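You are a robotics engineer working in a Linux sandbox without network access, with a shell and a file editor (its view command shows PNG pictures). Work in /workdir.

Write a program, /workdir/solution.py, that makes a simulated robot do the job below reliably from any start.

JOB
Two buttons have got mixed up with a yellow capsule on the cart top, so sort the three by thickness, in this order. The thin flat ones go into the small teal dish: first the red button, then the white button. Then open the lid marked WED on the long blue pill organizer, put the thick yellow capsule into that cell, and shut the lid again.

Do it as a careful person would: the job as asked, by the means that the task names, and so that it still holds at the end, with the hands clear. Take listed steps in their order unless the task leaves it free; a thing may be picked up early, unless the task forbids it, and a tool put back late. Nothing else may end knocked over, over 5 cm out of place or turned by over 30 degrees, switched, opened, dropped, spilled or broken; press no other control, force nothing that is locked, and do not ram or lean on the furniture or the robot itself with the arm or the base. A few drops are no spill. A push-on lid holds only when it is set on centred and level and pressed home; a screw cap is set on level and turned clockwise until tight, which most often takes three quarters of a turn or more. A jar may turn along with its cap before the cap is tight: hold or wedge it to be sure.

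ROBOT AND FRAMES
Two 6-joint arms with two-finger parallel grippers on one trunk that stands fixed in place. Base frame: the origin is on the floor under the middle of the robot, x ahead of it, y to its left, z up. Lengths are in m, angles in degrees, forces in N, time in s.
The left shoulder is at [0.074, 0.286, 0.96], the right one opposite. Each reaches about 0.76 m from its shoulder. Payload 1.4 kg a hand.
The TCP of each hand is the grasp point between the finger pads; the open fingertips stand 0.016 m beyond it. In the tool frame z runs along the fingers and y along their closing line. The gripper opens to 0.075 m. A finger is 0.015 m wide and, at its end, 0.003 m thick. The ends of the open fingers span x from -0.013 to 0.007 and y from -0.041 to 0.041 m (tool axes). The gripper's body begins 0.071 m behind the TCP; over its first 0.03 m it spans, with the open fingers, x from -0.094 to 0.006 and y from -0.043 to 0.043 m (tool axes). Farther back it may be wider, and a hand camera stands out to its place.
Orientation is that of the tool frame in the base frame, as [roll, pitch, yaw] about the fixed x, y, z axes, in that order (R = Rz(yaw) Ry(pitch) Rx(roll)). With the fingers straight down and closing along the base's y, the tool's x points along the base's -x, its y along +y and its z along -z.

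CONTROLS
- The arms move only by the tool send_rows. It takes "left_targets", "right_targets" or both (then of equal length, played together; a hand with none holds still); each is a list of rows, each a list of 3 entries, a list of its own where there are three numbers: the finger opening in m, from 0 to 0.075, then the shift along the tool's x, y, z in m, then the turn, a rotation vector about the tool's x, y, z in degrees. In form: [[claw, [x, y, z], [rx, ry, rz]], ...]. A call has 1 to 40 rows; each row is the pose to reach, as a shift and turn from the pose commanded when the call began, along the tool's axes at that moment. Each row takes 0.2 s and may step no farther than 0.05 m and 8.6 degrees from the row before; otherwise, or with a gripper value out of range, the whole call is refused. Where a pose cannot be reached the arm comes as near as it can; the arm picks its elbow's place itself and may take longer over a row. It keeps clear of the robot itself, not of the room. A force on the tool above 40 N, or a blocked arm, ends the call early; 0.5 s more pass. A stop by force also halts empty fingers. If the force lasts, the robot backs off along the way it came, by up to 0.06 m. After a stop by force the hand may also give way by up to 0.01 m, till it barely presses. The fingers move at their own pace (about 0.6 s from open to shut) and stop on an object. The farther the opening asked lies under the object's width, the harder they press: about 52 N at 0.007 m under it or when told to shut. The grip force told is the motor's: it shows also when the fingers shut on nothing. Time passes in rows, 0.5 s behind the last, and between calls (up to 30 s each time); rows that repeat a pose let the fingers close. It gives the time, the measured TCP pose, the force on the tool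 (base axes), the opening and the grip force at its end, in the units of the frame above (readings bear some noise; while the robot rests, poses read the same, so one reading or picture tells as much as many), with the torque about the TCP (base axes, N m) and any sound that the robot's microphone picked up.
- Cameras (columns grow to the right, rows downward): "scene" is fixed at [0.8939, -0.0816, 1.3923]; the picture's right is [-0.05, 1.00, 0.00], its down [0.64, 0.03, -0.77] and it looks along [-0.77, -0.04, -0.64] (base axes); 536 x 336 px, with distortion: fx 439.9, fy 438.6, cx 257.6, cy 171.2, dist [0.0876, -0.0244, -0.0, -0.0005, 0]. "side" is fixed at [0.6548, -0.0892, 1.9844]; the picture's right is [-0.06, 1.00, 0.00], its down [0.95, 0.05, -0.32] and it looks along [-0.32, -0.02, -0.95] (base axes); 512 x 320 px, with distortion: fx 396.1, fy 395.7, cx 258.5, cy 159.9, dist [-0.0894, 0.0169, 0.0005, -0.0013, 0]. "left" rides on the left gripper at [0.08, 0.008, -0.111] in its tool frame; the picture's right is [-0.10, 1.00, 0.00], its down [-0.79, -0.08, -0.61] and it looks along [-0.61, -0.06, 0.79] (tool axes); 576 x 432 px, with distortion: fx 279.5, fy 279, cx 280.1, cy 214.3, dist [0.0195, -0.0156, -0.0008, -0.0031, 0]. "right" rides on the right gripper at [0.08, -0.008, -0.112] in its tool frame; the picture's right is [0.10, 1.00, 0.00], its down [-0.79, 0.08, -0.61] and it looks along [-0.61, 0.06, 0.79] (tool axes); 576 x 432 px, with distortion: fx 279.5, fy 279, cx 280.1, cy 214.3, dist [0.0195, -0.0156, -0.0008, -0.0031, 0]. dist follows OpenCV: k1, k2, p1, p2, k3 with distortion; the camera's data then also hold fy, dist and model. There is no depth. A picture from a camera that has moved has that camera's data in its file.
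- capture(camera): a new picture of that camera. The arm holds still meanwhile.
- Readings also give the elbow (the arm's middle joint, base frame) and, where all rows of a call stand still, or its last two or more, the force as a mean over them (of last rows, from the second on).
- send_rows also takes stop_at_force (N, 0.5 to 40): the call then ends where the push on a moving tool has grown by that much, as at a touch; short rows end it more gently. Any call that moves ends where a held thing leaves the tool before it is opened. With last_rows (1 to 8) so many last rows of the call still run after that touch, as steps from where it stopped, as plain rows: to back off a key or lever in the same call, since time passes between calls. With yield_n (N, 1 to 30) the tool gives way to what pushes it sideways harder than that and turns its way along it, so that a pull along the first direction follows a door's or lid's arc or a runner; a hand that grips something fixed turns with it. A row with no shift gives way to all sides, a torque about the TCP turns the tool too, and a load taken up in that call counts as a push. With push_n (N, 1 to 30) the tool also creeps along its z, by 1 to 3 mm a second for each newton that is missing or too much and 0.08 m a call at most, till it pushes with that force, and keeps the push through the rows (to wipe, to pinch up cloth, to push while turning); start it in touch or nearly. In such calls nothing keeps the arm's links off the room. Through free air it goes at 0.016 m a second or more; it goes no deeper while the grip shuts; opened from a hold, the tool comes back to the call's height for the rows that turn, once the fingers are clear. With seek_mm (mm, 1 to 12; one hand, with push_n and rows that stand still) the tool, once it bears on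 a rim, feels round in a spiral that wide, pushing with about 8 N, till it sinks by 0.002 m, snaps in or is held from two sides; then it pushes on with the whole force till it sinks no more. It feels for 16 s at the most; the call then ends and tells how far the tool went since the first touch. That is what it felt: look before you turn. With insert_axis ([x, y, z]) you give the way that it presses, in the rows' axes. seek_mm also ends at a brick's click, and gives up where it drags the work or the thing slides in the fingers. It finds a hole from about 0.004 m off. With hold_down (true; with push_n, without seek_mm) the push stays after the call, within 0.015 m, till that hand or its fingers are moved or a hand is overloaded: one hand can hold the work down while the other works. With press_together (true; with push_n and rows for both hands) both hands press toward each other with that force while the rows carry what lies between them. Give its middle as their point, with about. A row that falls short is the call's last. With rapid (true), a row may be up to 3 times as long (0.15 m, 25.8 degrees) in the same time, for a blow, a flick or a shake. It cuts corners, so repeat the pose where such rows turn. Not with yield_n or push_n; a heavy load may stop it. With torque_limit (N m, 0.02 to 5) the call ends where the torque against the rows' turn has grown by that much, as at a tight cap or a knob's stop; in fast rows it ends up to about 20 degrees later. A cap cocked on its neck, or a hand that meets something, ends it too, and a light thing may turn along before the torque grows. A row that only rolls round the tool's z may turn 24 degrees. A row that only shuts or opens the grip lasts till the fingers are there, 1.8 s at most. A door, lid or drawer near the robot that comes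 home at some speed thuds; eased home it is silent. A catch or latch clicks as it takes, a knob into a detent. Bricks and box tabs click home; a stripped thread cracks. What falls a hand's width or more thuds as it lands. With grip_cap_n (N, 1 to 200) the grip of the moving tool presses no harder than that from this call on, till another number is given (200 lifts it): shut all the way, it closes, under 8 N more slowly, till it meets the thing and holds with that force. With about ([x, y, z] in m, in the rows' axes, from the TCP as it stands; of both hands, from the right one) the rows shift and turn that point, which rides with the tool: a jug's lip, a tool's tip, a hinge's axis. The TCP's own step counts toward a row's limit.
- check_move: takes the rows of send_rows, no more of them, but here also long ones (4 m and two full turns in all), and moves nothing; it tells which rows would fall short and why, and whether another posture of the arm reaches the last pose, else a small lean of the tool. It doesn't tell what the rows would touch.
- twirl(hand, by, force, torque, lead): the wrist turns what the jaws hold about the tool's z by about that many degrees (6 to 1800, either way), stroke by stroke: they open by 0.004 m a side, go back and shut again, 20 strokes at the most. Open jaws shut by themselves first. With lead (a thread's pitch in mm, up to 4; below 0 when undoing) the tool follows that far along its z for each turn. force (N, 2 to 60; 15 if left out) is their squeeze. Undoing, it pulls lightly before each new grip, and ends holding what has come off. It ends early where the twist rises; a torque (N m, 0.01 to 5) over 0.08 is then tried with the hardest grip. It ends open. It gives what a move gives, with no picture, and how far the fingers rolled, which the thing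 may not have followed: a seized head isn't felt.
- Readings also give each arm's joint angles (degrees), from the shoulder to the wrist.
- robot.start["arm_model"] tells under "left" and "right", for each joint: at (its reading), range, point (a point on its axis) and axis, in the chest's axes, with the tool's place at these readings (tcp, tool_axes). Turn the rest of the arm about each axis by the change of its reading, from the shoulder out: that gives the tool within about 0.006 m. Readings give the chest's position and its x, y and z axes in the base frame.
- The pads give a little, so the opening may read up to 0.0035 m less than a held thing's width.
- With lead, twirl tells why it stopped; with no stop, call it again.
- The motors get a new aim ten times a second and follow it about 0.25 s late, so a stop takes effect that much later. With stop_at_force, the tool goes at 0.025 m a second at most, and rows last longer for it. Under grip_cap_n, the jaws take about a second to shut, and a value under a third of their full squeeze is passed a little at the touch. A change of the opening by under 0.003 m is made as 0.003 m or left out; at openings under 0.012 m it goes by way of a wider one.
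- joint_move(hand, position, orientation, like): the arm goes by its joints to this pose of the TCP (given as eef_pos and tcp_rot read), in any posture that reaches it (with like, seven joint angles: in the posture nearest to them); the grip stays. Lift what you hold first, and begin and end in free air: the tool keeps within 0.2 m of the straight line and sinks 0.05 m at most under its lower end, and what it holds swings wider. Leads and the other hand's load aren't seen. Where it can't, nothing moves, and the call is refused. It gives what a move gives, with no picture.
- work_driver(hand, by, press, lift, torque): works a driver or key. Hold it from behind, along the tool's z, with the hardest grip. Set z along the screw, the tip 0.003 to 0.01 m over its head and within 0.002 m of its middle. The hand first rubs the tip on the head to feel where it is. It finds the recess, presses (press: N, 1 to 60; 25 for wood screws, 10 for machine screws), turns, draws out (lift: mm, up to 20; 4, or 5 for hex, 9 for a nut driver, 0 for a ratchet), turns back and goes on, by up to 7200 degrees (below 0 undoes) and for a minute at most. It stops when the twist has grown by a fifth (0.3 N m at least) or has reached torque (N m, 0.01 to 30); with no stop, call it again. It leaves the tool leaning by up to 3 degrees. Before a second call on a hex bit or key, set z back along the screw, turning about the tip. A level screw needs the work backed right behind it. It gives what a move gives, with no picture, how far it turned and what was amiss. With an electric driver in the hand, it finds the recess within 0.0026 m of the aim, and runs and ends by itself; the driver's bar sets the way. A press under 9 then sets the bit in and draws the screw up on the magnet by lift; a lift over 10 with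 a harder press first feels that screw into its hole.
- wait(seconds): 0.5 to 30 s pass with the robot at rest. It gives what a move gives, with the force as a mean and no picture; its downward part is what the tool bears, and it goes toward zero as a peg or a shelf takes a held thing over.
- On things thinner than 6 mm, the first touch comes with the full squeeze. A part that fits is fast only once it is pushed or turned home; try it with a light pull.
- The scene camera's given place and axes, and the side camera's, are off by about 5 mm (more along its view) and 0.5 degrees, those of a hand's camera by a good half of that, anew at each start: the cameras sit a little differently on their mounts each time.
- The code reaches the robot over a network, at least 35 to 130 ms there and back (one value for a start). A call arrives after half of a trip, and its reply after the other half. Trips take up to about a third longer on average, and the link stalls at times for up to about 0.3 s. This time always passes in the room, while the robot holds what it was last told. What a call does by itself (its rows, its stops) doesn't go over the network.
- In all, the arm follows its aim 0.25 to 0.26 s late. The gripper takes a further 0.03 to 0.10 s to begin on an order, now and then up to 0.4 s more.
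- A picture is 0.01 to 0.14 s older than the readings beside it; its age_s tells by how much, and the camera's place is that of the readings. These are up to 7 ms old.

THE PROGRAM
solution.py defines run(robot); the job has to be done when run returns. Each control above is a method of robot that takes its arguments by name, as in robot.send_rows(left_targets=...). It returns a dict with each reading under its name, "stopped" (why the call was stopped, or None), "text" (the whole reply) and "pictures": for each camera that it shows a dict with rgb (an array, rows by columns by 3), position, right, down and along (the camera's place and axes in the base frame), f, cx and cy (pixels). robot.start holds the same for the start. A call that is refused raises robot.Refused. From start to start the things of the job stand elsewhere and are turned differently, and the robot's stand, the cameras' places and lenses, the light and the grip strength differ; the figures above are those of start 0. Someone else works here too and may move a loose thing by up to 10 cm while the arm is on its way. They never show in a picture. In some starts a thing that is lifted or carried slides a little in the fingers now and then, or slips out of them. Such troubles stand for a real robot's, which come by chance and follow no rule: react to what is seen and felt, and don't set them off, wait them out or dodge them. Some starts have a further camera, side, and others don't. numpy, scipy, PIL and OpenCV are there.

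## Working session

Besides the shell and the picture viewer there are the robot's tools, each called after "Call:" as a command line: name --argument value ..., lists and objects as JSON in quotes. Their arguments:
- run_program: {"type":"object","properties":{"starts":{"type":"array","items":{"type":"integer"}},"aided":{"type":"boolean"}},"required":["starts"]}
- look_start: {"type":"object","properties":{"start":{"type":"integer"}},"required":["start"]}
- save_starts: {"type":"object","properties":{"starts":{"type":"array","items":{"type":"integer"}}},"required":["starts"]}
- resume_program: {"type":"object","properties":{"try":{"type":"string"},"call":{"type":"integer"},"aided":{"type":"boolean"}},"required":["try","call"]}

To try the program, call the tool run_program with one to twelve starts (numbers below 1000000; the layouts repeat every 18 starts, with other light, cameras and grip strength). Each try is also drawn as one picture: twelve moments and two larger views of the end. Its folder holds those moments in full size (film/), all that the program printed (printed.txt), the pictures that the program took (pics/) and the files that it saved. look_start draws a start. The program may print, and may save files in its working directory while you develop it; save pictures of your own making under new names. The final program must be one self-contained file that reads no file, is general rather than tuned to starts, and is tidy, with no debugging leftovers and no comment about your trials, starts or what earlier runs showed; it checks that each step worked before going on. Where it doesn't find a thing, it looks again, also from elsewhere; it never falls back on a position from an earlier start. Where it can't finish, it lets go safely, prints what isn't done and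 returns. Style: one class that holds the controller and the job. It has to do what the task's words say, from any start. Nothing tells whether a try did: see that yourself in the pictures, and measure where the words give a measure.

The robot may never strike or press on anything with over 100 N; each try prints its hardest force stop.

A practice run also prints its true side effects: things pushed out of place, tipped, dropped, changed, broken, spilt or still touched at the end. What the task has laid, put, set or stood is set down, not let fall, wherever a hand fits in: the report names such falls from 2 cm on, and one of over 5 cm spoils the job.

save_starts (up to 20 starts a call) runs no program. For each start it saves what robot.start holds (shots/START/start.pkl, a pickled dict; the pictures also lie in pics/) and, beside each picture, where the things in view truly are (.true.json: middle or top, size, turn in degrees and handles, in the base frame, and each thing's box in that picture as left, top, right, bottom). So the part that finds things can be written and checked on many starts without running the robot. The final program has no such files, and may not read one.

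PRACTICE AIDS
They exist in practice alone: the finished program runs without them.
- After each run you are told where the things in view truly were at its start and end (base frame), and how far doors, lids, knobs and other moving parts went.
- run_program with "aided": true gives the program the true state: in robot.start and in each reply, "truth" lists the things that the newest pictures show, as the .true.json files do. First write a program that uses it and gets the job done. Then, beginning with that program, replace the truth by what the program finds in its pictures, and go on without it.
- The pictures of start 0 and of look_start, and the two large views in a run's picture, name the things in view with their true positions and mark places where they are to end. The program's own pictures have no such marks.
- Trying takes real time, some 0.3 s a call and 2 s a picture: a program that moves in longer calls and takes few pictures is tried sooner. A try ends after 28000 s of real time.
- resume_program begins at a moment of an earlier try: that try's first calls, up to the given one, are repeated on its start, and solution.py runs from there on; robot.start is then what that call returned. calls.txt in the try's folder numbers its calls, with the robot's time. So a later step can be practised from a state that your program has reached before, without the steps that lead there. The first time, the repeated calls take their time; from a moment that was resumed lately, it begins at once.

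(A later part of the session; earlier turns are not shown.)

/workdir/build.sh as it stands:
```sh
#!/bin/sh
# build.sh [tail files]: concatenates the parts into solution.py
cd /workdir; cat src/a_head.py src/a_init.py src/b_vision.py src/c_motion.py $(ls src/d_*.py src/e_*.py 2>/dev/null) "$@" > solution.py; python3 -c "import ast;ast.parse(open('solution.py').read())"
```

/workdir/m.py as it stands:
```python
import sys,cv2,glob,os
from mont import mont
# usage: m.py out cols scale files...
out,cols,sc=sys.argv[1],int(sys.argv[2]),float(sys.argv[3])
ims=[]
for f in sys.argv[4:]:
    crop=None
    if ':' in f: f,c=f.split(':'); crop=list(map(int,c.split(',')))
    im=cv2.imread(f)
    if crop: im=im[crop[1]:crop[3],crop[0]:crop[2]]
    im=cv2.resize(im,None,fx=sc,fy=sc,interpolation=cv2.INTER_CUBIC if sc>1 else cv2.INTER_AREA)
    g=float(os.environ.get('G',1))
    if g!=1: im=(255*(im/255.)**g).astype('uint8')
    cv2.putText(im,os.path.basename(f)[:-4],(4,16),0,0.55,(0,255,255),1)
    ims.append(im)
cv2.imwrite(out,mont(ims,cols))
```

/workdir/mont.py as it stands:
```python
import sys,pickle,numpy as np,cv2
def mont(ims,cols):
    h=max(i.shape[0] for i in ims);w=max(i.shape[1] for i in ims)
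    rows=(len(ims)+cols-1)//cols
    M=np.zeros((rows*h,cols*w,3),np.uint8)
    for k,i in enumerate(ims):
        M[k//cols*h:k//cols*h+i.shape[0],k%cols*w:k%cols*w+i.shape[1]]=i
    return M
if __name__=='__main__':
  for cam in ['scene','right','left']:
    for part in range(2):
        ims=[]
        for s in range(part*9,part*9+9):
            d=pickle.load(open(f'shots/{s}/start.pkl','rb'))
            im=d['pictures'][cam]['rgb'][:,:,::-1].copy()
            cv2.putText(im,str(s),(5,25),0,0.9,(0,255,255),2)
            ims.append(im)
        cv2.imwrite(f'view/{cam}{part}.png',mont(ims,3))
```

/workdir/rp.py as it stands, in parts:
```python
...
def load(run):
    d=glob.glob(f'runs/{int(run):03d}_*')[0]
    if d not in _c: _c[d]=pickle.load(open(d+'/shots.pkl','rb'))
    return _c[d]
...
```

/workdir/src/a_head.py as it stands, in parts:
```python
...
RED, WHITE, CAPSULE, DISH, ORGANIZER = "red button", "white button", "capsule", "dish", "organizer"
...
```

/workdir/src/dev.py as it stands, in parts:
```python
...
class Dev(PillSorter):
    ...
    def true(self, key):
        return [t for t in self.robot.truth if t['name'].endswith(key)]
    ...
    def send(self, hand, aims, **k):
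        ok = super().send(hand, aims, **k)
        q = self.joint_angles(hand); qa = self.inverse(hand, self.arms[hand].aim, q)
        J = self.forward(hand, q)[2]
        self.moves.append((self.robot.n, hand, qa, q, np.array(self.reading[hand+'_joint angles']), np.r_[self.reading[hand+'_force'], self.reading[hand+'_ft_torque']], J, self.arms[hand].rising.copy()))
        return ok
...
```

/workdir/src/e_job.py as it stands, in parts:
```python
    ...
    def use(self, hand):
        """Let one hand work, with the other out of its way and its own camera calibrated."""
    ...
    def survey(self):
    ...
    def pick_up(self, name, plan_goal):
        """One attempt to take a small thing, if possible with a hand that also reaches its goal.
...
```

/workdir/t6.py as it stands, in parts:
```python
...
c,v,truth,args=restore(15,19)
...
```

View /workdir/runs/018_start2/film.png

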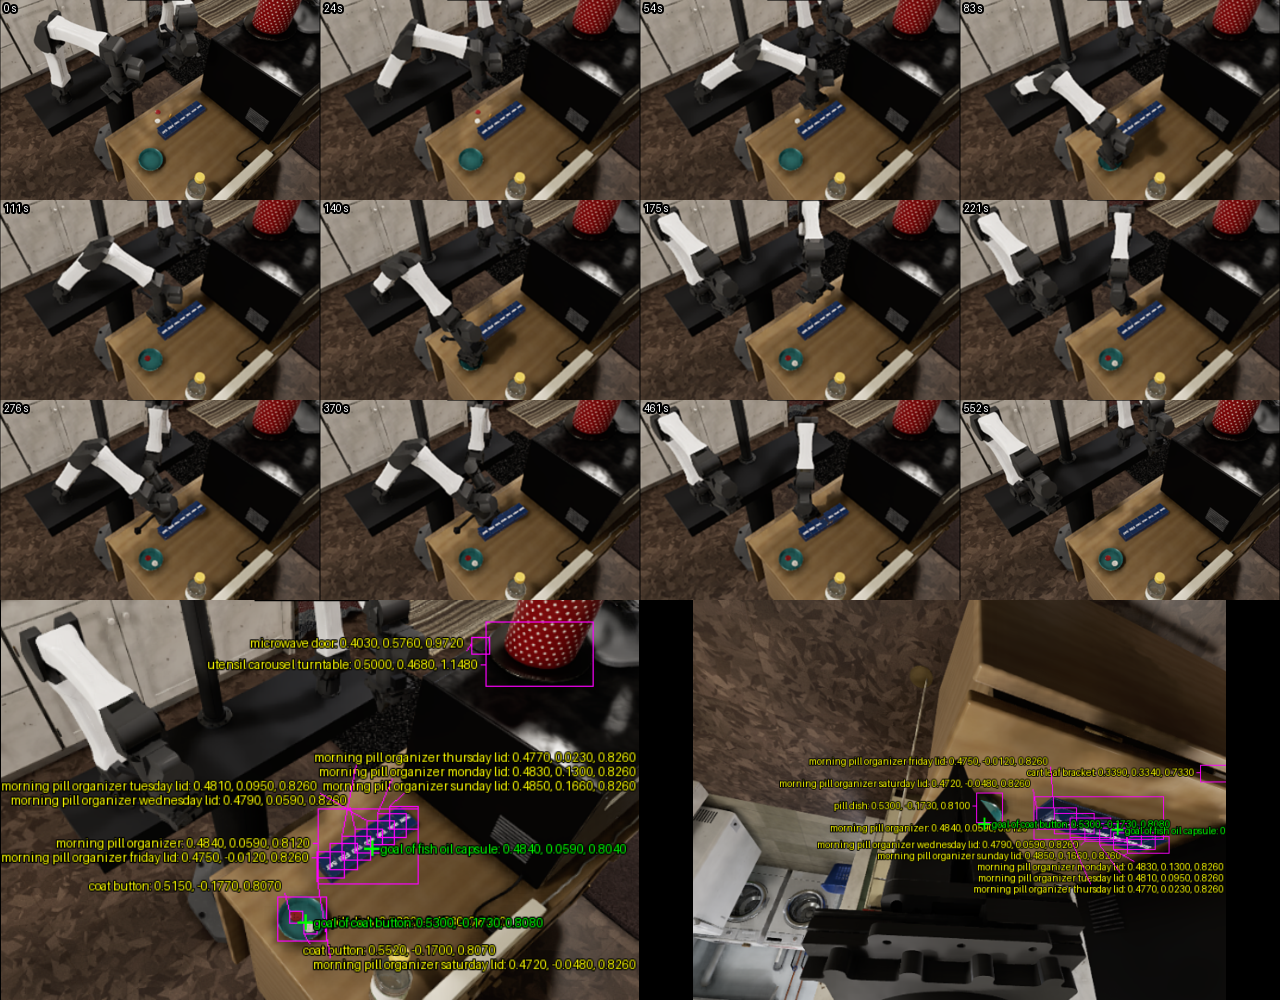

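```bash
cd /workdir && python3 - <<'EOF'
import pickle,sys
__name__='x'
from types import SimpleNamespace
S,shots,M=pickle.load(open('runs/018_start2/shots.pkl','rb'))
for n,cam,pic,before,truth,args in shots:
    if n>=68: print(n,[{k:v for k,v in t.items() if k not in('name','box')} for t in truth if t['name'].endswith('capsule')])
EOF
ls runs/018_start2 | head -60 | tr '\n' ' '; cat runs/018_start2/calls.txt | sed -n '180,186p' | cut -c1-300
G=0.7 python3 m.py view/a.png 3 0.45 runs/018_start2/o077_left.jpg runs/018_start2/o095_left.jpg runs/018_start2/o177_left.jpg runs/018_start2/o186_left.jpg runs/018_start2/o189_left.jpg runs/018_start2/o198_left.jpg runs/018_start9/o108_left.jpg runs/018_start9/o110_left.jpg runs/018_start9/o119_left.jpg
```

```text
68 [{'centre': [0.412, 0.038, 0.805], 'size': [0.024, 0.01, 0.01], 'yaw': -66.0, 'tilt': 35, 'foot_top_z': [0.797, 0.812]}]
70 [{'centre': [0.412, 0.038, 0.805], 'size': [0.024, 0.01, 0.01], 'yaw': -66.0, 'tilt': 35, 'foot_top_z': [0.797, 0.812]}]
73 [{'centre': [0.412, 0.038, 0.805], 'size': [0.024, 0.01, 0.01], 'yaw': -66.0, 'tilt': 35, 'foot_top_z': [0.797, 0.812]}]
77 [{'centre': [0.412, 0.038, 0.805], 'size': [0.024, 0.01, 0.01], 'yaw': -66.0, 'tilt': 35, 'foot_top_z': [0.797, 0.812]}]
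95 [{'centre': [0.403, -0.004, 0.803], 'size': [0.024, 0.01, 0.01], 'yaw': -7.0, 'tilt': 112, 'foot_top_z': [0.797, 0.81]}]
97 [{'centre': [0.403, -0.004, 0.803], 'size': [0.024, 0.01, 0.01], 'yaw': -7.0, 'tilt': 112, 'foot_top_z': [0.797, 0.81]}]
103 [{'centre': [0.403, -0.004, 0.803], 'size': [0.024, 0.01, 0.01], 'yaw': -7.0, 'tilt': 112, 'foot_top_z': [0.797, 0.81]}]
108 [{'centre': [0.403, -0.004, 0.803], 'size': [0.024, 0.01, 0.01], 'yaw': -7.0, 'tilt': 112, 'foot_top_z': [0.797, 0.81]}]
132 [{'centre': [0.403, -0.004, 0.803], 'size': [0.024, 0.01, 0.01], 'yaw': -7.0, 'tilt': 112, 'foot_top_z': [0.797, 0.81]}]
138 [{'centre': [0.403, -0.004, 0.803], 'size': [0.024, 0.01, 0.01], 'yaw': -7.0, 'tilt': 112, 'foot_top_z': [0.797, 0.81]}]
144 [{'centre': [0.403, -0.004, 0.803], 'size': [0.024, 0.01, 0.01], 'yaw': -7.0, 'tilt': 112, 'foot_top_z': [0.797, 0.81]}]
169 [{'centre': [0.403, -0.004, 0.803], 'size': [0.024, 0.01, 0.01], 'yaw': -7.0, 'tilt': 112, 'foot_top_z': [0.797, 0.81]}]
171 [{'centre': [0.403, -0.004, 0.803], 'size': [0.024, 0.01, 0.01], 'yaw': -7.0, 'tilt': 112, 'foot_top_z': [0.797, 0.81]}]
174 [{'centre': [0.403, -0.004, 0.803], 'size': [0.024, 0.01, 0.01], 'yaw': -7.0, 'tilt': 112, 'foot_top_z': [0.797, 0.81]}]
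177 [{'centre': [0.403, -0.004, 0.803], 'size': [0.024, 0.01, 0.01], 'yaw': -7.0, 'tilt': 112, 'foot_top_z': [0.797, 0.81]}]
186 [{'centre': [0.415, 0.062, 0.837], 'size': [0.024, 0.01, 0.01], 'yaw': 0.0, 'tilt': 112, 'foot_top_z': [0.829, 0.844]}]
189 [{'centre': [0.483, 0.059, 0.841], 'size': [0.024, 0.01, 0.01], 'yaw': 0.0, 'tilt': 113, 'foot_top_z': [0.832, 0.849]}]
198 [{'centre': [0.485, 0.053, 0.807], 'size': [0.024, 0.01, 0.01], 'yaw': 18.0, 'tilt': 35, 'foot_top_z': [0.8, 0.814]}]
200 [{'centre': [0.485, 0.053, 0.807], 'size': [0.024, 0.01, 0.01], 'yaw': 18.0, 'tilt': 35, 'foot_top_z': [0.8, 0.814]}]
203 [{'centre': [0.485, 0.053, 0.807], 'size': [0.024, 0.01, 0.01], 'yaw': 18.0, 'tilt': 35, 'foot_top_z': [0.8, 0.814]}]
calls.txt film film.png o000_scene.jpg o003_right.jpg o006_right.jpg o008_right.jpg o011_right.jpg o013_right.jpg o016_right.jpg o018_right.jpg o029_right.jpg o035_right.jpg o037_right.jpg o040_right.jpg o042_right.jpg o052_right.jpg o060_right.jpg o063_left.jpg o066_left.jpg o068_left.jpg o070_left.jpg o073_left.jpg o077_left.jpg o095_left.jpg o097_left.jpg o103_left.jpg o108_left.jpg o132_left.jpg o138_left.jpg o144_left.jpg o169_left.jpg o171_left.jpg o174_left.jpg o177_left.jpg o186_left.jpg o189_left.jpg o198_left.jpg o200_left.jpg o203_left.jpg pics printed.txt shots.pkl solution.py 180 459.5 s send_rows
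181 461.1 s send_rows
182 462.9 s send_rows
183 466.3 s send_rows
184 468.6 s send_rows
185 472.9 s send_rows
186 473.0 s capture
```

View /workdir/view/a.png

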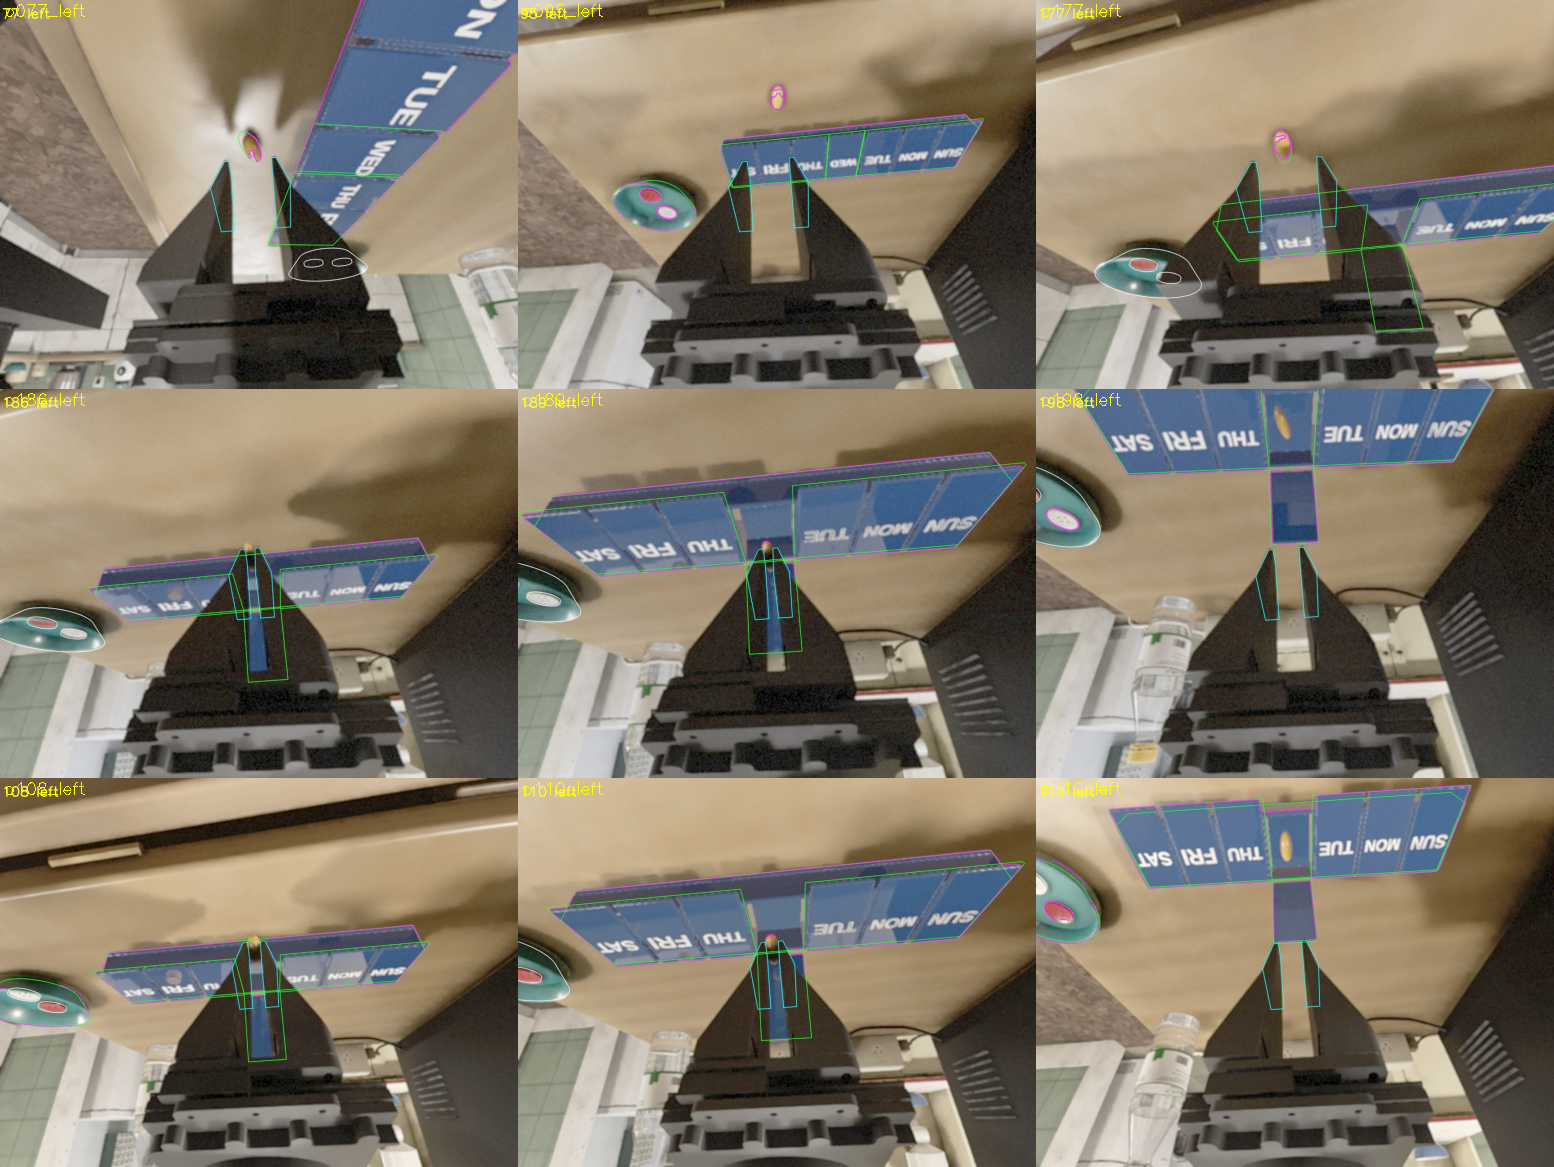

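```bash
cd /workdir
cat > exp/e11.py <<'EOF'
class Done(Exception): pass
def job(c):
    c.survey(); c.use('left')
    plain = c.grip
    def grip(hand, gap, force=20.0):
        if gap == 0.0 and force == 10.0:
            for g, cap in ((0.0095,200),(0.009,200),(0.0085,200),(0.0085,8),(0.008,200),(0.008,8),(0.0, 4),(0.0075,200),(0.007,200),(0.006,200),(0.005,200),(0.004,200),(0.003,200),(0.0085,200)):
                plain(hand, 0.022, 200); out=[]
                c.arms[hand].gap = g
                for k in range(3):
                    c.send(hand, [c.arms[hand].aim] * 3, grip_cap_n=cap); out.append((round(c.reading[hand+'_finger_gap']*1000,1), c.reading[hand+'_grasp_force']))
                print('TRY', g, cap, out, [(t['centre'], t['tilt']) for t in c.true('capsule')])
            raise Done
        return plain(hand, gap, force)
    c.grip = grip
    try:
        for _ in range(4): c.pick_up(CAPSULE, lambda g: True)
    except Done: pass
EOF
./build.sh src/dev.py exp/e11.py
```

```text
(no output)
```

Call:
run_program --starts '[0,7]' --aided true

```text
start 0: the program crashed; ended at 137 s after 79 calls; force stops 0; side effects: capsule1 broken; picture: runs/019_start0/film.png
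truly, at the start (base frame, m): coat button middle [0.356, -0.119, 0.802], turned -9.0 degrees; pill dish middle [0.47, -0.217, 0.81], turned 0.0 degrees; coat button middle [0.379, -0.207, 0.802], turned 74.0 degrees; morning pill organizer wednesday lid middle [0.465, -0.027, 0.826], turned to -0.0 degrees (shut 0.0, open 110.0); fish oil capsule middle [0.38, 0.039, 0.805], turned 160.0 degrees; morning pill organizer wednesday cell top [0.47, -0.027, 0.804], turned -90.0 degrees; morning pill organizer saturday lid middle [0.465, -0.134, 0.826], turned to -0.0 degrees (shut 0.0, open 110.0); morning pill organizer monday lid middle [0.465, 0.044, 0.826], turned to -0.0 degrees (shut 0.0, open 110.0); morning pill organizer friday lid middle [0.465, -0.099, 0.826], turned to -0.0 degrees (shut 0.0, open 110.0); morning pill organizer sunday lid middle [0.465, 0.08, 0.826], turned to -0.0 degrees (shut 0.0, open 110.0); morning pill organizer tuesday lid middle [0.465, 0.009, 0.826], turned to -0.0 degrees (shut 0.0, open 110.0); morning pill organizer thursday lid middle [0.465, -0.063, 0.826], turned to -0.0 degrees (shut 0.0, open 110.0); morning pill organizer middle [0.47, -0.027, 0.812], turned -90.0 degrees; microwave timer middle [0.383, 0.32, 0.93], turned to 0.0 degrees (shut 0.0, open 200.0); cart leaf bracket middle [0.339, 0.334, 0.733], turned to 0.0 degrees (shut 0.0, open 90.0); lid middle [0.75, -0.237, 1.01], turned 90.0 degrees
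truly, at the end (base frame, m): coat button middle [0.356, -0.119, 0.802], turned -9.0 degrees; pill dish middle [0.47, -0.217, 0.81], turned 0.0 degrees; coat button middle [0.379, -0.207, 0.802], turned 74.0 degrees; morning pill organizer wednesday lid middle [0.465, -0.027, 0.826], turned to -0.0 degrees (shut 0.0, open 110.0); fish oil capsule middle [0.379, 0.042, 0.805], turned 160.0 degrees; morning pill organizer wednesday cell top [0.47, -0.027, 0.804], turned -90.0 degrees; morning pill organizer monday lid middle [0.465, 0.044, 0.826], turned to -0.0 degrees (shut 0.0, open 110.0); morning pill organizer tuesday lid middle [0.465, 0.009, 0.826], turned to -0.0 degrees (shut 0.0, open 110.0); morning pill organizer sunday lid middle [0.465, 0.08, 0.826], turned to -0.0 degrees (shut 0.0, open 110.0); morning pill organizer middle [0.47, -0.027, 0.812], turned -90.0 degrees; morning pill organizer thursday lid middle [0.465, -0.063, 0.826], turned to -0.0 degrees (shut 0.0, open 110.0); morning pill organizer friday lid middle [0.465, -0.099, 0.826], turned to -0.0 degrees (shut 0.0, open 110.0); morning pill organizer saturday lid middle [0.465, -0.134, 0.826], turned to -0.0 degrees (shut 0.0, open 110.0); cart leaf bracket middle [0.339, 0.334, 0.733], turned to 0.0 degrees (shut 0.0, open 90.0); cart drop leaf middle [0.315, 0.3, 0.539], turned to -0.0 degrees (shut 0.0, open 90.0); microwave cord middle [0.75, 0.164, 0.812]
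truly, parts that move: morning pill organizer wednesday lid turns from 0 (shut) to 110 (open) degrees: -0 at the start, -0 to -0 on the way, -0 at the end; morning pill organizer saturday lid turns from 0 (shut) to 110 (open) degrees: -0 at the start, -0 to -0 on the way, -0 at the end; morning pill organizer monday lid turns from 0 (shut) to 110 (open) degrees: -0 at the start, -0 to -0 on the way, -0 at the end; morning pill organizer friday lid turns from 0 (shut) to 110 (open) degrees: -0 at the start, -0 to -0 on the way, -0 at the end; morning pill organizer sunday lid turns from 0 (shut) to 110 (open) degrees: -0 at the start, -0 to -0 on the way, -0 at the end; morning pill organizer tuesday lid turns from 0 (shut) to 110 (open) degrees: -0 at the start, -0 to -0 on the way, -0 at the end; morning pill organizer thursday lid turns from 0 (shut) to 110 (open) degrees: -0 at the start, -0 to -0 on the way, -0 at the end; microwave timer turns from 0 (shut) to 200 (open) degrees: 0 at the start, 0 to 0 on the way, 0 at the end
 0.1 tip [-88.1  66.8   4.1] org [([0.47, -0.027, 0.812], -90.0, 0)] lid [-0.0] 
TRY 0.0 4 [(6.5, 9.5), (6.7, 5.8), (6.7, 5.9)] [([0.379, 0.042, 0.805], 35)]
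#52 left grip (0.022, 200) -> 0.0217 0.0 tip [-88.1  66.9   4. ] org [([0.47, -0.027, 0.812], -90.0, 0)] lid [-0.0] 
TRY 0.0075 200 [(7.4, 1.2), (7.4, 0.9), (7.4, 1.5)] [([0.379, 0.042, 0.805], 35)]
#56 left grip (0.022, 200) -> 0.0215 0.0 tip [-88.1  66.8   4. ] org [([0.47, -0.027, 0.812], -90.0, 0)] lid [-0.0] 
TRY 0.007 200 [(7.4, 1.7), (7.4, 1.7), (7.4, 2.3)] [([0.379, 0.042, 0.805], 35)]
#60 left grip (0.022, 200) -> 0.0224 0.0 tip [-88.1  66.9   4. ] org [([0.47, -0.027, 0.812], -90.0, 0)] lid [-0.0] 
   #61 | stopped in row 2 (left hand): the held thing left the tool; the commanded pose is now the measured one ['stopped in row 2 (left hand): the held thing left the tool; the commanded pose is now the measured one']
TRY 0.006 200 [(4.7, 37.4), (6.3, 2.9), (6.3, 3.2)] [([0.379, 0.042, 0.805], 35)]
#64 left grip (0.022, 200) -> 0.0222 0.2 tip [-87.7  67.3   4. ] org [([0.47, -0.027, 0.812], -90.0, 0)] lid [-0.0] 
TRY 0.005 200 [(5.7, 7.4), (5.7, 7.2), (5.7, 7.0)] [([0.379, 0.042, 0.805], 35)]
#68 left grip (0.022, 200) -> 0.0217 0.0 tip [-87.7  67.3   4. ] org [([0.47, -0.027, 0.812], -90.0, 0)] lid [-0.0] 
TRY 0.004 200 [(5.5, 11.4), (5.5, 11.3), (5.5, 11.2)] [([0.379, 0.042, 0.805], 35)]
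#72 left grip (0.022, 200) -> 0.0217 0.0 tip [-87.7  67.3   4. ] org [([0.47, -0.027, 0.812], -90.0, 0)] lid [-0.0] 
TRY 0.003 200 [(4.7, 9.9), (4.7, 9.3), (4.7, 9.9)] [([0.379, 0.042, 0.805], 35)]
#76 left grip (0.022, 200) -> 0.0219 0.0 tip [-87.7  67.3   4. ] org [([0.47, -0.027, 0.812], -90.0, 0)] lid [-0.0] 
TRY 0.0085 200 [(7.8, 0.1), (7.8, 0.0), (7.8, 0.0)] [([0.379, 0.042, 0.805], 35)]
Traceback (most recent call last):
  File "solution.py", line 1322, in run
    c.dump(); print('KEYS', [k for k in c.robot.keys if not k.startswith(('left','right','chest'))], 'calls', c.robot.n, 'cpu', round(time.process_time()))
    ~~~~~~^^
  File "solution.py", line 1312, in dump
    pickle.dump((self.robot.start, self.shots, self.moves), open('shots.pkl', 'wb'))
    ~~~~~~~~~~~^^^^^^^^^^^^^^^^^^^^^^^^^^^^^^^^^^^^^^^^^^^^^^^^^^^^^^^^^^^^^^^^^^^^^
AttributeError: Can't get local object 'job.<locals>.grip'

start 7: the program crashed; ended at 211 s after 106 calls; force stops 0; side effects: capsule1 broken; picture: runs/019_start7/film.png
truly, at the start (base frame, m): coat button middle [0.376, 0.009, 0.802], turned 1.0 degrees; pill dish middle [0.506, -0.164, 0.81], turned 165.0 degrees; coat button middle [0.393, -0.073, 0.802], turned -55.0 degrees; morning pill organizer wednesday lid middle [0.493, 0.07, 0.826], turned to -0.0 degrees (shut 0.0, open 110.0); fish oil capsule middle [0.386, 0.18, 0.805], turned 166.0 degrees; morning pill organizer wednesday cell top [0.498, 0.07, 0.804], turned -90.0 degrees; microwave power dial middle [0.383, 0.37, 1.04], turned to 180.0 degrees (shut 0.0, open 180.0); microwave timer middle [0.383, 0.37, 0.93], turned to 0.0 degrees (shut 0.0, open 200.0); morning pill organizer monday lid middle [0.493, 0.141, 0.826], turned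 to -0.0 degrees (shut 0.0, open 110.0); morning pill organizer sunday lid middle [0.493, 0.177, 0.826], turned to -0.0 degrees (shut 0.0, open 110.0); morning pill organizer tuesday lid middle [0.493, 0.106, 0.826], turned to -0.0 degrees (shut 0.0, open 110.0); morning pill organizer thursday lid middle [0.493, 0.034, 0.826], turned to -0.0 degrees (shut 0.0, open 110.0); morning pill organizer middle [0.498, 0.07, 0.812], turned -90.0 degrees; morning pill organizer friday lid middle [0.493, -0.002, 0.826], turned to -0.0 degrees (shut 0.0, open 110.0); morning pill organizer saturday lid middle [0.493, -0.037, 0.826], turned to -0.0 degrees (shut 0.0, open 110.0); cart leaf bracket middle [0.339, 0.384, 0.733], turned to 0.0 degrees (shut 0.0, open 90.0)
truly, at the end (base frame, m): coat button middle [0.376, 0.009, 0.802], turned 1.0 degrees; pill dish middle [0.506, -0.164, 0.81], turned 165.0 degrees; coat button middle [0.393, -0.073, 0.802], turned -55.0 degrees; morning pill organizer wednesday lid middle [0.493, 0.07, 0.826], turned to -0.0 degrees (shut 0.0, open 110.0); fish oil capsule middle [0.386, 0.179, 0.805], turned 165.0 degrees; morning pill organizer wednesday cell top [0.498, 0.07, 0.804], turned -90.0 degrees; morning pill organizer sunday lid middle [0.493, 0.177, 0.826], turned to -0.0 degrees (shut 0.0, open 110.0); morning pill organizer monday lid middle [0.493, 0.141, 0.826], turned to -0.0 degrees (shut 0.0, open 110.0); morning pill organizer tuesday lid middle [0.493, 0.106, 0.826], turned to -0.0 degrees (shut 0.0, open 110.0); morning pill organizer middle [0.498, 0.07, 0.812], turned -90.0 degrees; morning pill organizer thursday lid middle [0.493, 0.034, 0.826], turned to -0.0 degrees (shut 0.0, open 110.0); morning pill organizer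 friday lid middle [0.493, -0.002, 0.826], turned to -0.0 degrees (shut 0.0, open 110.0); cart leaf bracket middle [0.339, 0.384, 0.733], turned to 0.0 degrees (shut 0.0, open 90.0); morning pill organizer saturday lid middle [0.493, -0.037, 0.826], turned to -0.0 degrees (shut 0.0, open 110.0); microwave power dial middle [0.383, 0.37, 1.04], turned to 180.0 degrees (shut 0.0, open 180.0); cart drop leaf middle [0.315, 0.35, 0.539], turned to -0.0 degrees (shut 0.0, open 90.0)
truly, parts that move: morning pill organizer wednesday lid turns from 0 (shut) to 110 (open) degrees: -0 at the start, -0 to -0 on the way, -0 at the end; microwave power dial turns from 0 (shut) to 180 (open) degrees: 180 at the start, 180 to 180 on the way, 180 at the end; microwave timer turns from 0 (shut) to 200 (open) degrees: 0 at the start, 0 to 0 on the way, 0 at the end; morning pill organizer monday lid turns from 0 (shut) to 110 (open) degrees: -0 at the start, -0 to -0 on the way, -0 at the end; morning pill organizer sunday lid turns from 0 (shut) to 110 (open) degrees: -0 at the start, -0 to -0 on the way, -0 at the end; morning pill organizer tuesday lid turns from 0 (shut) to 110 (open) degrees: -0 at the start, -0 to -0 on the way, -0 at the end; morning pill organizer thursday lid turns from 0 (shut) to 110 (open) degrees: -0 at the start, -0 to -0 on the way, -0 at the end; morning pill organizer friday lid turns from 0 (shut) to 110 (open) degrees: -0 at the start, -0 to -0 on the way, -0 at the end
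498, 0.07, 0.812], -90.0, 0)] lid [-0.0] 
TRY 0.0075 200 [(7.5, 0.0), (7.5, 0.1), (7.5, 0.0)] [([0.386, 0.179, 0.805], 35)]
#83 left grip (0.022, 200) -> 0.0224 0.2 tip [-110.5  108.2   -0.4] org [([0.498, 0.07, 0.812], -90.0, 0)] lid [-0.0] 
TRY 0.007 200 [(6.8, 0.4), (6.8, 0.3), (6.8, 0.4)] [([0.386, 0.179, 0.805], 34)]
#87 left grip (0.022, 200) -> 0.022 0.1 tip [-110.5  108.1   -0.5] org [([0.498, 0.07, 0.812], -90.0, 0)] lid [-0.0] 
TRY 0.006 200 [(6.2, 2.4), (6.2, 2.5), (6.2, 2.9)] [([0.386, 0.179, 0.805], 35)]
#91 left grip (0.022, 200) -> 0.0222 0.0 tip [-110.5  108.1   -0.4] org [([0.498, 0.07, 0.812], -90.0, 0)] lid [-0.0] 
TRY 0.005 200 [(5.7, 6.3), (5.7, 5.8), (5.7, 5.9)] [([0.386, 0.179, 0.805], 35)]
#95 left grip (0.022, 200) -> 0.0218 0.3 tip [-110.5  108.1   -0.4] org [([0.498, 0.07, 0.812], -90.0, 0)] lid [-0.0] 
   #96 | stopped in row 3 (left hand): the held thing left the tool; the commanded pose is now the measured one ['stopped in row 3 (left hand): the held thing left the tool; the commanded pose is now the measured one']
TRY 0.004 200 [(2.6, 46.8), (2.6, 47.5), (2.6, 47.6)] [([0.386, 0.179, 0.805], 33)]
#99 left grip (0.022, 200) -> 0.0216 0.1 tip [-110.4  108.    -0.4] org [([0.498, 0.07, 0.812], -90.0, 0)] lid [-0.0] 
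   #100 | stopped in row 2 (left hand): the held thing left the tool; the commanded pose is now the measured one ['stopped in row 2 (left hand): the held thing left the tool; the commanded pose is now the measured one']
TRY 0.003 200 [(4.2, 2.4), (2.6, 49.6), (2.6, 50.2)] [([0.386, 0.179, 0.805], 32)]
#103 left grip (0.022, 200) -> 0.0218 0.1 tip [-110.3  108.    -0.3] org [([0.498, 0.07, 0.812], -90.0, 0)] lid [-0.0] 
TRY 0.0085 200 [(9.5, 0.1), (9.5, 0.0), (9.5, 0.1)] [([0.386, 0.179, 0.805], 35)]
Traceback (most recent call last):
  File "solution.py", line 1322, in run
    c.dump(); print('KEYS', [k for k in c.robot.keys if not k.startswith(('left','right','chest'))], 'calls', c.robot.n, 'cpu', round(time.process_time()))
    ~~~~~~^^
  File "solution.py", line 1312, in dump
    pickle.dump((self.robot.start, self.shots, self.moves), open('shots.pkl', 'wb'))
    ~~~~~~~~~~~^^^^^^^^^^^^^^^^^^^^^^^^^^^^^^^^^^^^^^^^^^^^^^^^^^^^^^^^^^^^^^^^^^^^^
AttributeError: Can't get local object 'job.<locals>.grip'
```

```bash
cd /workdir && for s in 0 7; do grep -E 'TRY|stopped' runs/019_start$s/printed.txt | cut -c1-150; echo; done; grep -c '== pick_up' runs/019_start7/printed.txt; sed -n '/== pick_up/,/TRY/p' runs/019_start7/printed.txt | head -60 | cut -c1-170
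```

```text
TRY 0.0095 200 [(9.7, 2.7), (9.7, 2.0), (9.7, 2.5)] [([0.381, 0.041, 0.805], 28)]
TRY 0.009 200 [(9.1, 2.2), (9.1, 2.0), (9.1, 2.4)] [([0.38, 0.043, 0.805], 35)]
TRY 0.0085 200 [(8.9, 3.7), (8.9, 3.1), (8.9, 3.3)] [([0.38, 0.042, 0.805], 34)]
TRY 0.0085 8 [(8.7, 4.7), (8.7, 5.2), (8.7, 4.8)] [([0.38, 0.042, 0.805], 34)]
TRY 0.008 200 [(8.6, 6.0), (8.6, 6.3), (8.6, 6.2)] [([0.38, 0.042, 0.805], 35)]
TRY 0.008 8 [(8.4, 7.1), (8.4, 7.3), (8.4, 7.0)] [([0.38, 0.042, 0.805], 33)]
TRY 0.0 4 [(6.5, 9.5), (6.7, 5.8), (6.7, 5.9)] [([0.379, 0.042, 0.805], 35)]
TRY 0.0075 200 [(7.4, 1.2), (7.4, 0.9), (7.4, 1.5)] [([0.379, 0.042, 0.805], 35)]
TRY 0.007 200 [(7.4, 1.7), (7.4, 1.7), (7.4, 2.3)] [([0.379, 0.042, 0.805], 35)]
   #61 | stopped in row 2 (left hand): the held thing left the tool; the commanded pose is now the measured one ['stopped in row 2 (left hand): the he
TRY 0.006 200 [(4.7, 37.4), (6.3, 2.9), (6.3, 3.2)] [([0.379, 0.042, 0.805], 35)]
TRY 0.005 200 [(5.7, 7.4), (5.7, 7.2), (5.7, 7.0)] [([0.379, 0.042, 0.805], 35)]
TRY 0.004 200 [(5.5, 11.4), (5.5, 11.3), (5.5, 11.2)] [([0.379, 0.042, 0.805], 35)]
TRY 0.003 200 [(4.7, 9.9), (4.7, 9.3), (4.7, 9.9)] [([0.379, 0.042, 0.805], 35)]
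TRY 0.0085 200 [(7.8, 0.1), (7.8, 0.0), (7.8, 0.0)] [([0.379, 0.042, 0.805], 35)]

TRY 0.0095 200 [(10.1, 0.2), (10.1, 0.4), (10.1, 0.1)] [([0.387, 0.182, 0.805], 33)]
TRY 0.009 200 [(8.8, 3.0), (8.8, 3.4), (8.8, 3.3)] [([0.386, 0.181, 0.805], 43)]
   #60 | stopped in row 3 (left hand): the held thing left the tool; the commanded pose is now the measured one ['stopped in row 3 (left hand): the he
TRY 0.0085 200 [(8.6, 4.5), (8.6, 4.0), (8.6, 4.7)] [([0.386, 0.179, 0.805], 36)]
TRY 0.0085 8 [(8.1, 1.9), (8.1, 1.8), (8.1, 2.2)] [([0.386, 0.179, 0.805], 35)]
TRY 0.008 200 [(8.4, 0.0), (8.4, 0.0), (8.4, 0.1)] [([0.386, 0.179, 0.805], 35)]
TRY 0.008 8 [(8.6, 0.1), (8.6, 0.1), (8.6, 0.1)] [([0.386, 0.179, 0.805], 35)]
TRY 0.0 4 [(5.7, 6.2), (5.7, 6.2), (5.7, 5.7)] [([0.386, 0.179, 0.805], 34)]
TRY 0.0075 200 [(7.5, 0.0), (7.5, 0.1), (7.5, 0.0)] [([0.386, 0.179, 0.805], 35)]
TRY 0.007 200 [(6.8, 0.4), (6.8, 0.3), (6.8, 0.4)] [([0.386, 0.179, 0.805], 34)]
TRY 0.006 200 [(6.2, 2.4), (6.2, 2.5), (6.2, 2.9)] [([0.386, 0.179, 0.805], 35)]
TRY 0.005 200 [(5.7, 6.3), (5.7, 5.8), (5.7, 5.9)] [([0.386, 0.179, 0.805], 35)]
   #96 | stopped in row 3 (left hand): the held thing left the tool; the commanded pose is now the measured one ['stopped in row 3 (left hand): the he
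TRY 0.004 200 [(2.6, 46.8), (2.6, 47.5), (2.6, 47.6)] [([0.386, 0.179, 0.805], 33)]
   #100 | stopped in row 2 (left hand): the held thing left the tool; the commanded pose is now the measured one ['stopped in row 2 (left hand): the h
TRY 0.003 200 [(4.2, 2.4), (2.6, 49.6), (2.6, 50.2)] [([0.386, 0.179, 0.805], 32)]
TRY 0.0085 200 [(9.5, 0.1), (9.5, 0.0), (9.5, 0.1)] [([0.386, 0.179, 0.805], 35)]

3
== pick_up capsule #13
   plan left {'gap': 0.075, 'room': 0.103, 'merit': 10.5, 'left_over': 15.606} lean 15 head 0
#14 t=47.5 left tip to [421.3 -24.4 120. ] miss [-0.2  1.2  3.3] 0.6deg F [-5.4, 4.6, -2.5] 
#15 look left err [ 2.6  7.3  2.4  4.  -2.  -1.9] A org[2.5 3.5] dis[-1.5 -0.8] red[-0.7  0.8] whi[-0.9  0. ]
   plan left {'gap': 0.075, 'room': 0.103, 'merit': 12.0, 'left_over': 24.065} lean 10 head 0
#16 t=52.9 left tip to [421.3 145.6 120. ] miss [-1.9  0.4 -4.7] 0.6deg F [4.3, -2.9, 1.0] 
#17 look left err [ 1.7  6.7  1.6  3.9 -1.  -2.4] A org[2.5 4. ] red[-0.   1.3] whi[-0.6 -1.5]
   plan left {'gap': 0.075, 'room': 0.091, 'merit': 3.0, 'left_over': 14.374} lean 40 head 0
#18 t=58.3 left tip to [531.3 -44.4 120. ] miss [1.9 0.4 0.2] 0.2deg F [-6.2, 6.2, -2.0] 
#19 look left err [ 0.7  6.8  3.2  3.6 -0.8 -1.7] A org[3.5 4. ]
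   plan left {'gap': 0.075, 'room': 0.115, 'merit': 6.049, 'left_over': 3.549} lean 25 head 0
#20 t=63.1 left tip to [ 391.3 -110.   120. ] miss [-2.   1.2 -0.8] 0.4deg F [-1.5, 2.0, 0.3] 
#21 look left err [ 1.8  7.3  4.5  3.9 -1.9 -1.8] A org[2.9 3. ] dis[-2.1 -1.5] red[-0.7  2.6] whi[-1.   0.9]
   plan left {'gap': 0.075, 'room': 0.093, 'merit': 9.0, 'left_over': 9.47} lean 20 head 0
#22 t=68.3 left tip to [541.3 115.6 120. ] miss [ 2.4  1.1 -0.1] 0.4deg F [-7.7, 3.0, -1.9] 
#23 look left err [ 0.7  5.3  3.1  3.9 -1.3 -1.8] A org[4.1 5.5]
   plan left {'gap': 0.075, 'room': 0.116, 'merit': 12.0, 'left_over': 25.472} lean 10 head 0
#24 t=73.9 left tip to [361.3  55.6 120. ] miss [-2.8  1.1 -2.7] 0.6deg F [4.8, -2.5, 0.7] 
#25 look left err [ 2.8  8.5  3.4  4.1 -1.4 -2. ] A org[1.9 4.4] dis[-0.4 -2. ] red[-0.3 -0.5] whi[-0.3 -2.1] cap[0.3 0.4]
   plan left {'name': 'capsule', 'gap': 0.034, 'heading': -10.988, 'lean': 12.0, 'room': 0.043, 'merit': 11.78, 'left_over': 57.887} lean 12 head -11
   plan right {'name': 'capsule', 'gap': 0.034, 'heading': 13.012, 'lean': 36.0, 'room': 0.031, 'merit': 4.684, 'left_over': 14.331} lean 36 head 13
#26 left grip (0.034, 20.0) -> 0.0352 0.1 tip [-142.4  -14.2  117.4] org [([0.498, 0.07, 0.812], -90.0, 0)] lid [-0.0] 
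#27 t=82.3 left tip to [388.2 184.8  45. ] miss [ 2.8 -2.2  0.7] 0.7deg F [2.2, -1.2, 0.9] 
#28 look left err [ 2.1  7.5  2.3  4.1 -0.7 -2. ] A org[1.9 4.2] red[0.3 0.8]
== pick_up capsule #28
   plan left {'gap': 0.034, 'room': 0.11, 'merit': 12.0, 'left_over': 30.394} lean 10 head 0
#29 t=87.5 left tip to [368.2 175.3 120. ] miss [-1.9  0.3 -2.2] 0.8deg F [-1.1, 0.4, -1.9] 
#30 look left err [ 2.2  9.6  1.8  3.8 -0.6 -2.1] A org[1.3 4. ] red[0.8 0.5] whi[ 0.8 -3. ]
   plan left {'gap': 0.034, 'room': 0.103, 'merit': 10.5, 'left_over': 15.08} lean 15 head 0
#31 t=93.7 left tip to [419.9 -25.8 120. ] miss [1.  0.1 3. ] 0.4deg F [-4.2, 3.7, -2.0] 
#32 look left err [ 2.5  7.6  2.7  3.8 -1.8 -1.9] A org[2.2 3.7] dis[-0.6 -1.2] red[-0.6  0.9] whi[-0.6 -0.1]
   plan left {'gap': 0.034, 'room': 0.103, 'merit': 12.0, 'left_over': 24.321} lean 10 head 0
#33 t=99.0 left tip to [419.9 144.2 120. ] miss [-0.8 -0.6  2. ] 0.2deg F [4.1, -2.6, 0.7] 
#34 look left err [ 1.1  7.   1.9  3.8 -0.9 -2.3] A org[2.  4.3] red[0.1 0.9] whi[-0.  -1.9] cap[0.7 1. ]
   plan left {'name': 'capsule', 'gap': 0.034, 'heading': -12.684, 'lean': 12.0, 'room': 0.042, 'merit': 11.746, 'left_over': 58.029} lean 12 head -13
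   plan right {'name': 'capsule', 'gap': 0.034, 'heading': 11.316, 'lean': 36.0, 'room': 0.031, 'merit': 4.718, 'left_over': 11.519} lean 36 head 11
#35 left grip (0.034, 20.0) -> 0.0352 0.0 tip [-82.8  68.6 121.2] org [([0.498, 0.07, 0.812], -90.0, 0)] lid [-0.0] 
#36 t=105.6 left tip to [388.7 185.3  45. ] miss [ 1.3  1.  -0.7] 0.3deg F [-0.3, -0.5, 2.7] 
#37 look left err [ 1.9  6.6  1.8  4.1 -1.  -2. ] A org[1.4 4.3] red[0.6 1.3]
== pick_up capsule #37
   plan left {'gap': 0.034, 'room': 0.11, 'merit': 12.0, 'left_over': 29.994} lean 10 head 0
#38 t=110.8 left tip to [368.7 176.3 120. ] miss [-1.  -0.1 -1.4] 0.2deg F [0.9, -0.2, -2.3] 
#39 look left err [ 1.7  9.2  1.4  3.9 -0.7 -2. ] A org[1.3 4. ] red[0.8 0.5] whi[ 1.  -3.1]
   plan left {'gap': 0.034, 'room': 0.103, 'merit': 10.5, 'left_over': 14.926} lean 15 head 0
#40 t=117.0 left tip to [419.4 -25.7 120. ] miss [-0.3 -0.4  2.4] 0.3deg F [-5.8, 5.7, -1.7] 
#41 look left err [ 2.2  7.6  2.8  3.8 -1.9 -1.8] A org[2.  3.6] dis[-0.5 -0.8] red[-0.5  0.6] whi[-0.3 -0.2]
   plan left {'gap': 0.034, 'room': 0.103, 'merit': 12.0, 'left_over': 24.256} lean 10 head 0
#42 t=122.5 left tip to [419.4 144.3 120. ] miss [-1.2  0.1 -3.9] 0.4deg F [2.7, -2.9, 0.9] 
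#43 look left err [ 1.1  6.9  1.5  3.9 -1.  -2.2] A org[2.2 4.2] red[0.1 1. ] whi[-0.3 -1.4] cap[0.4 0.7]
   plan left {'name': 'capsule', 'gap': 0.034, 'heading': -16.917, 'lean': 12.0, 'room': 0.04, 'merit': 11.662, 'left_over': 57.952} lean 12 head -17
   plan right {'name': 'capsule', 'gap': 0.034, 'heading': 7.083, 'lean': 36.0, 'room': 0.031, 'merit': 1.713, 'left_over': 4.91} lean 36 head 7
#44 left grip (0.034, 20.0) -> 0.0352 0.1 tip [-83.6  69.5 114.8] org [([0.498, 0.07, 0.812], -90.0, 0)] lid [-0.0] 
#45 t=129.6 left tip to [388.6 184.9  45. ] miss [1.1 0.8 0.9] 0.6deg F [0.6, -1.0, 1.1] 
#46 look left err [ 2.1  6.9  0.7  3.9 -1.2 -2.1] A org[1.1 3.7] dis[ 1.4 -0.8] red[0.5 2.3] whi[ 1. -2.] cap[1.1 2. ]
#47 t=132.4 left tip to [388.2 185.7  20. ] miss [0.9 0.9 2.4] 0.6deg F [0.1, -0.5, 0.8] 
#48 look left err [ 3.6  6.5 -0.1  3.9 -1.5 -2. ] A org[0.3 3.9] dis[ 2.  -0.2] cap[1.5 1.1]
#49 t=134.7 left tip to [387.7 185.1  10. ] miss [0.4 0.7 0.4] 0.1deg F [0.4, -0.5, 2.1] 
#50 t=136.6 left tip to [387.7 185.1  -3. ] miss [0.9 0.2 2. ] 0.1deg F [-0.1, 1.3, 2.8] 
#51 left grip (0.022, 200) -> 0.0222 0.1 tip [-110.2  111.1   -1. ] org [([0.498, 0.07, 0.812], -90.0, 0)] lid [-0.0] 
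TRY 0.0095 200 [(10.1, 0.2), (10.1, 0.4), (10.1, 0.1)] [([0.387, 0.182, 0.805], 33)]
```

```bash
cd /workdir && grep -n -m1 'grip (0.022' runs/019_start0/printed.txt | cut -c1-60; cat > solution.py <<'EOF'
def run(robot):
    def grip(g, cap, n=3):
        r = robot.send_rows(left_targets=[[g, [0,0,0], [0,0,0]]] * n, grip_cap_n=cap)
        return (round(r['left_finger_gap']*1000,1), r['left_grasp_force'], *(['STOP'] if r['stopped'] else []))
    for g, cap in [(0.009,3)]*4 + [(0.0085,3)]*4 + [(0.008,3)]*4 + [(0.009,3)]*2:
        grip(0.02, 200)
        print(g, cap, [grip(g, cap, 1) for _ in range(3)], flush=True)
EOF
```

```text
33:#24 left grip (0.022, 200) -> 0.0226 3.1 tip [-88.8  66.6
```

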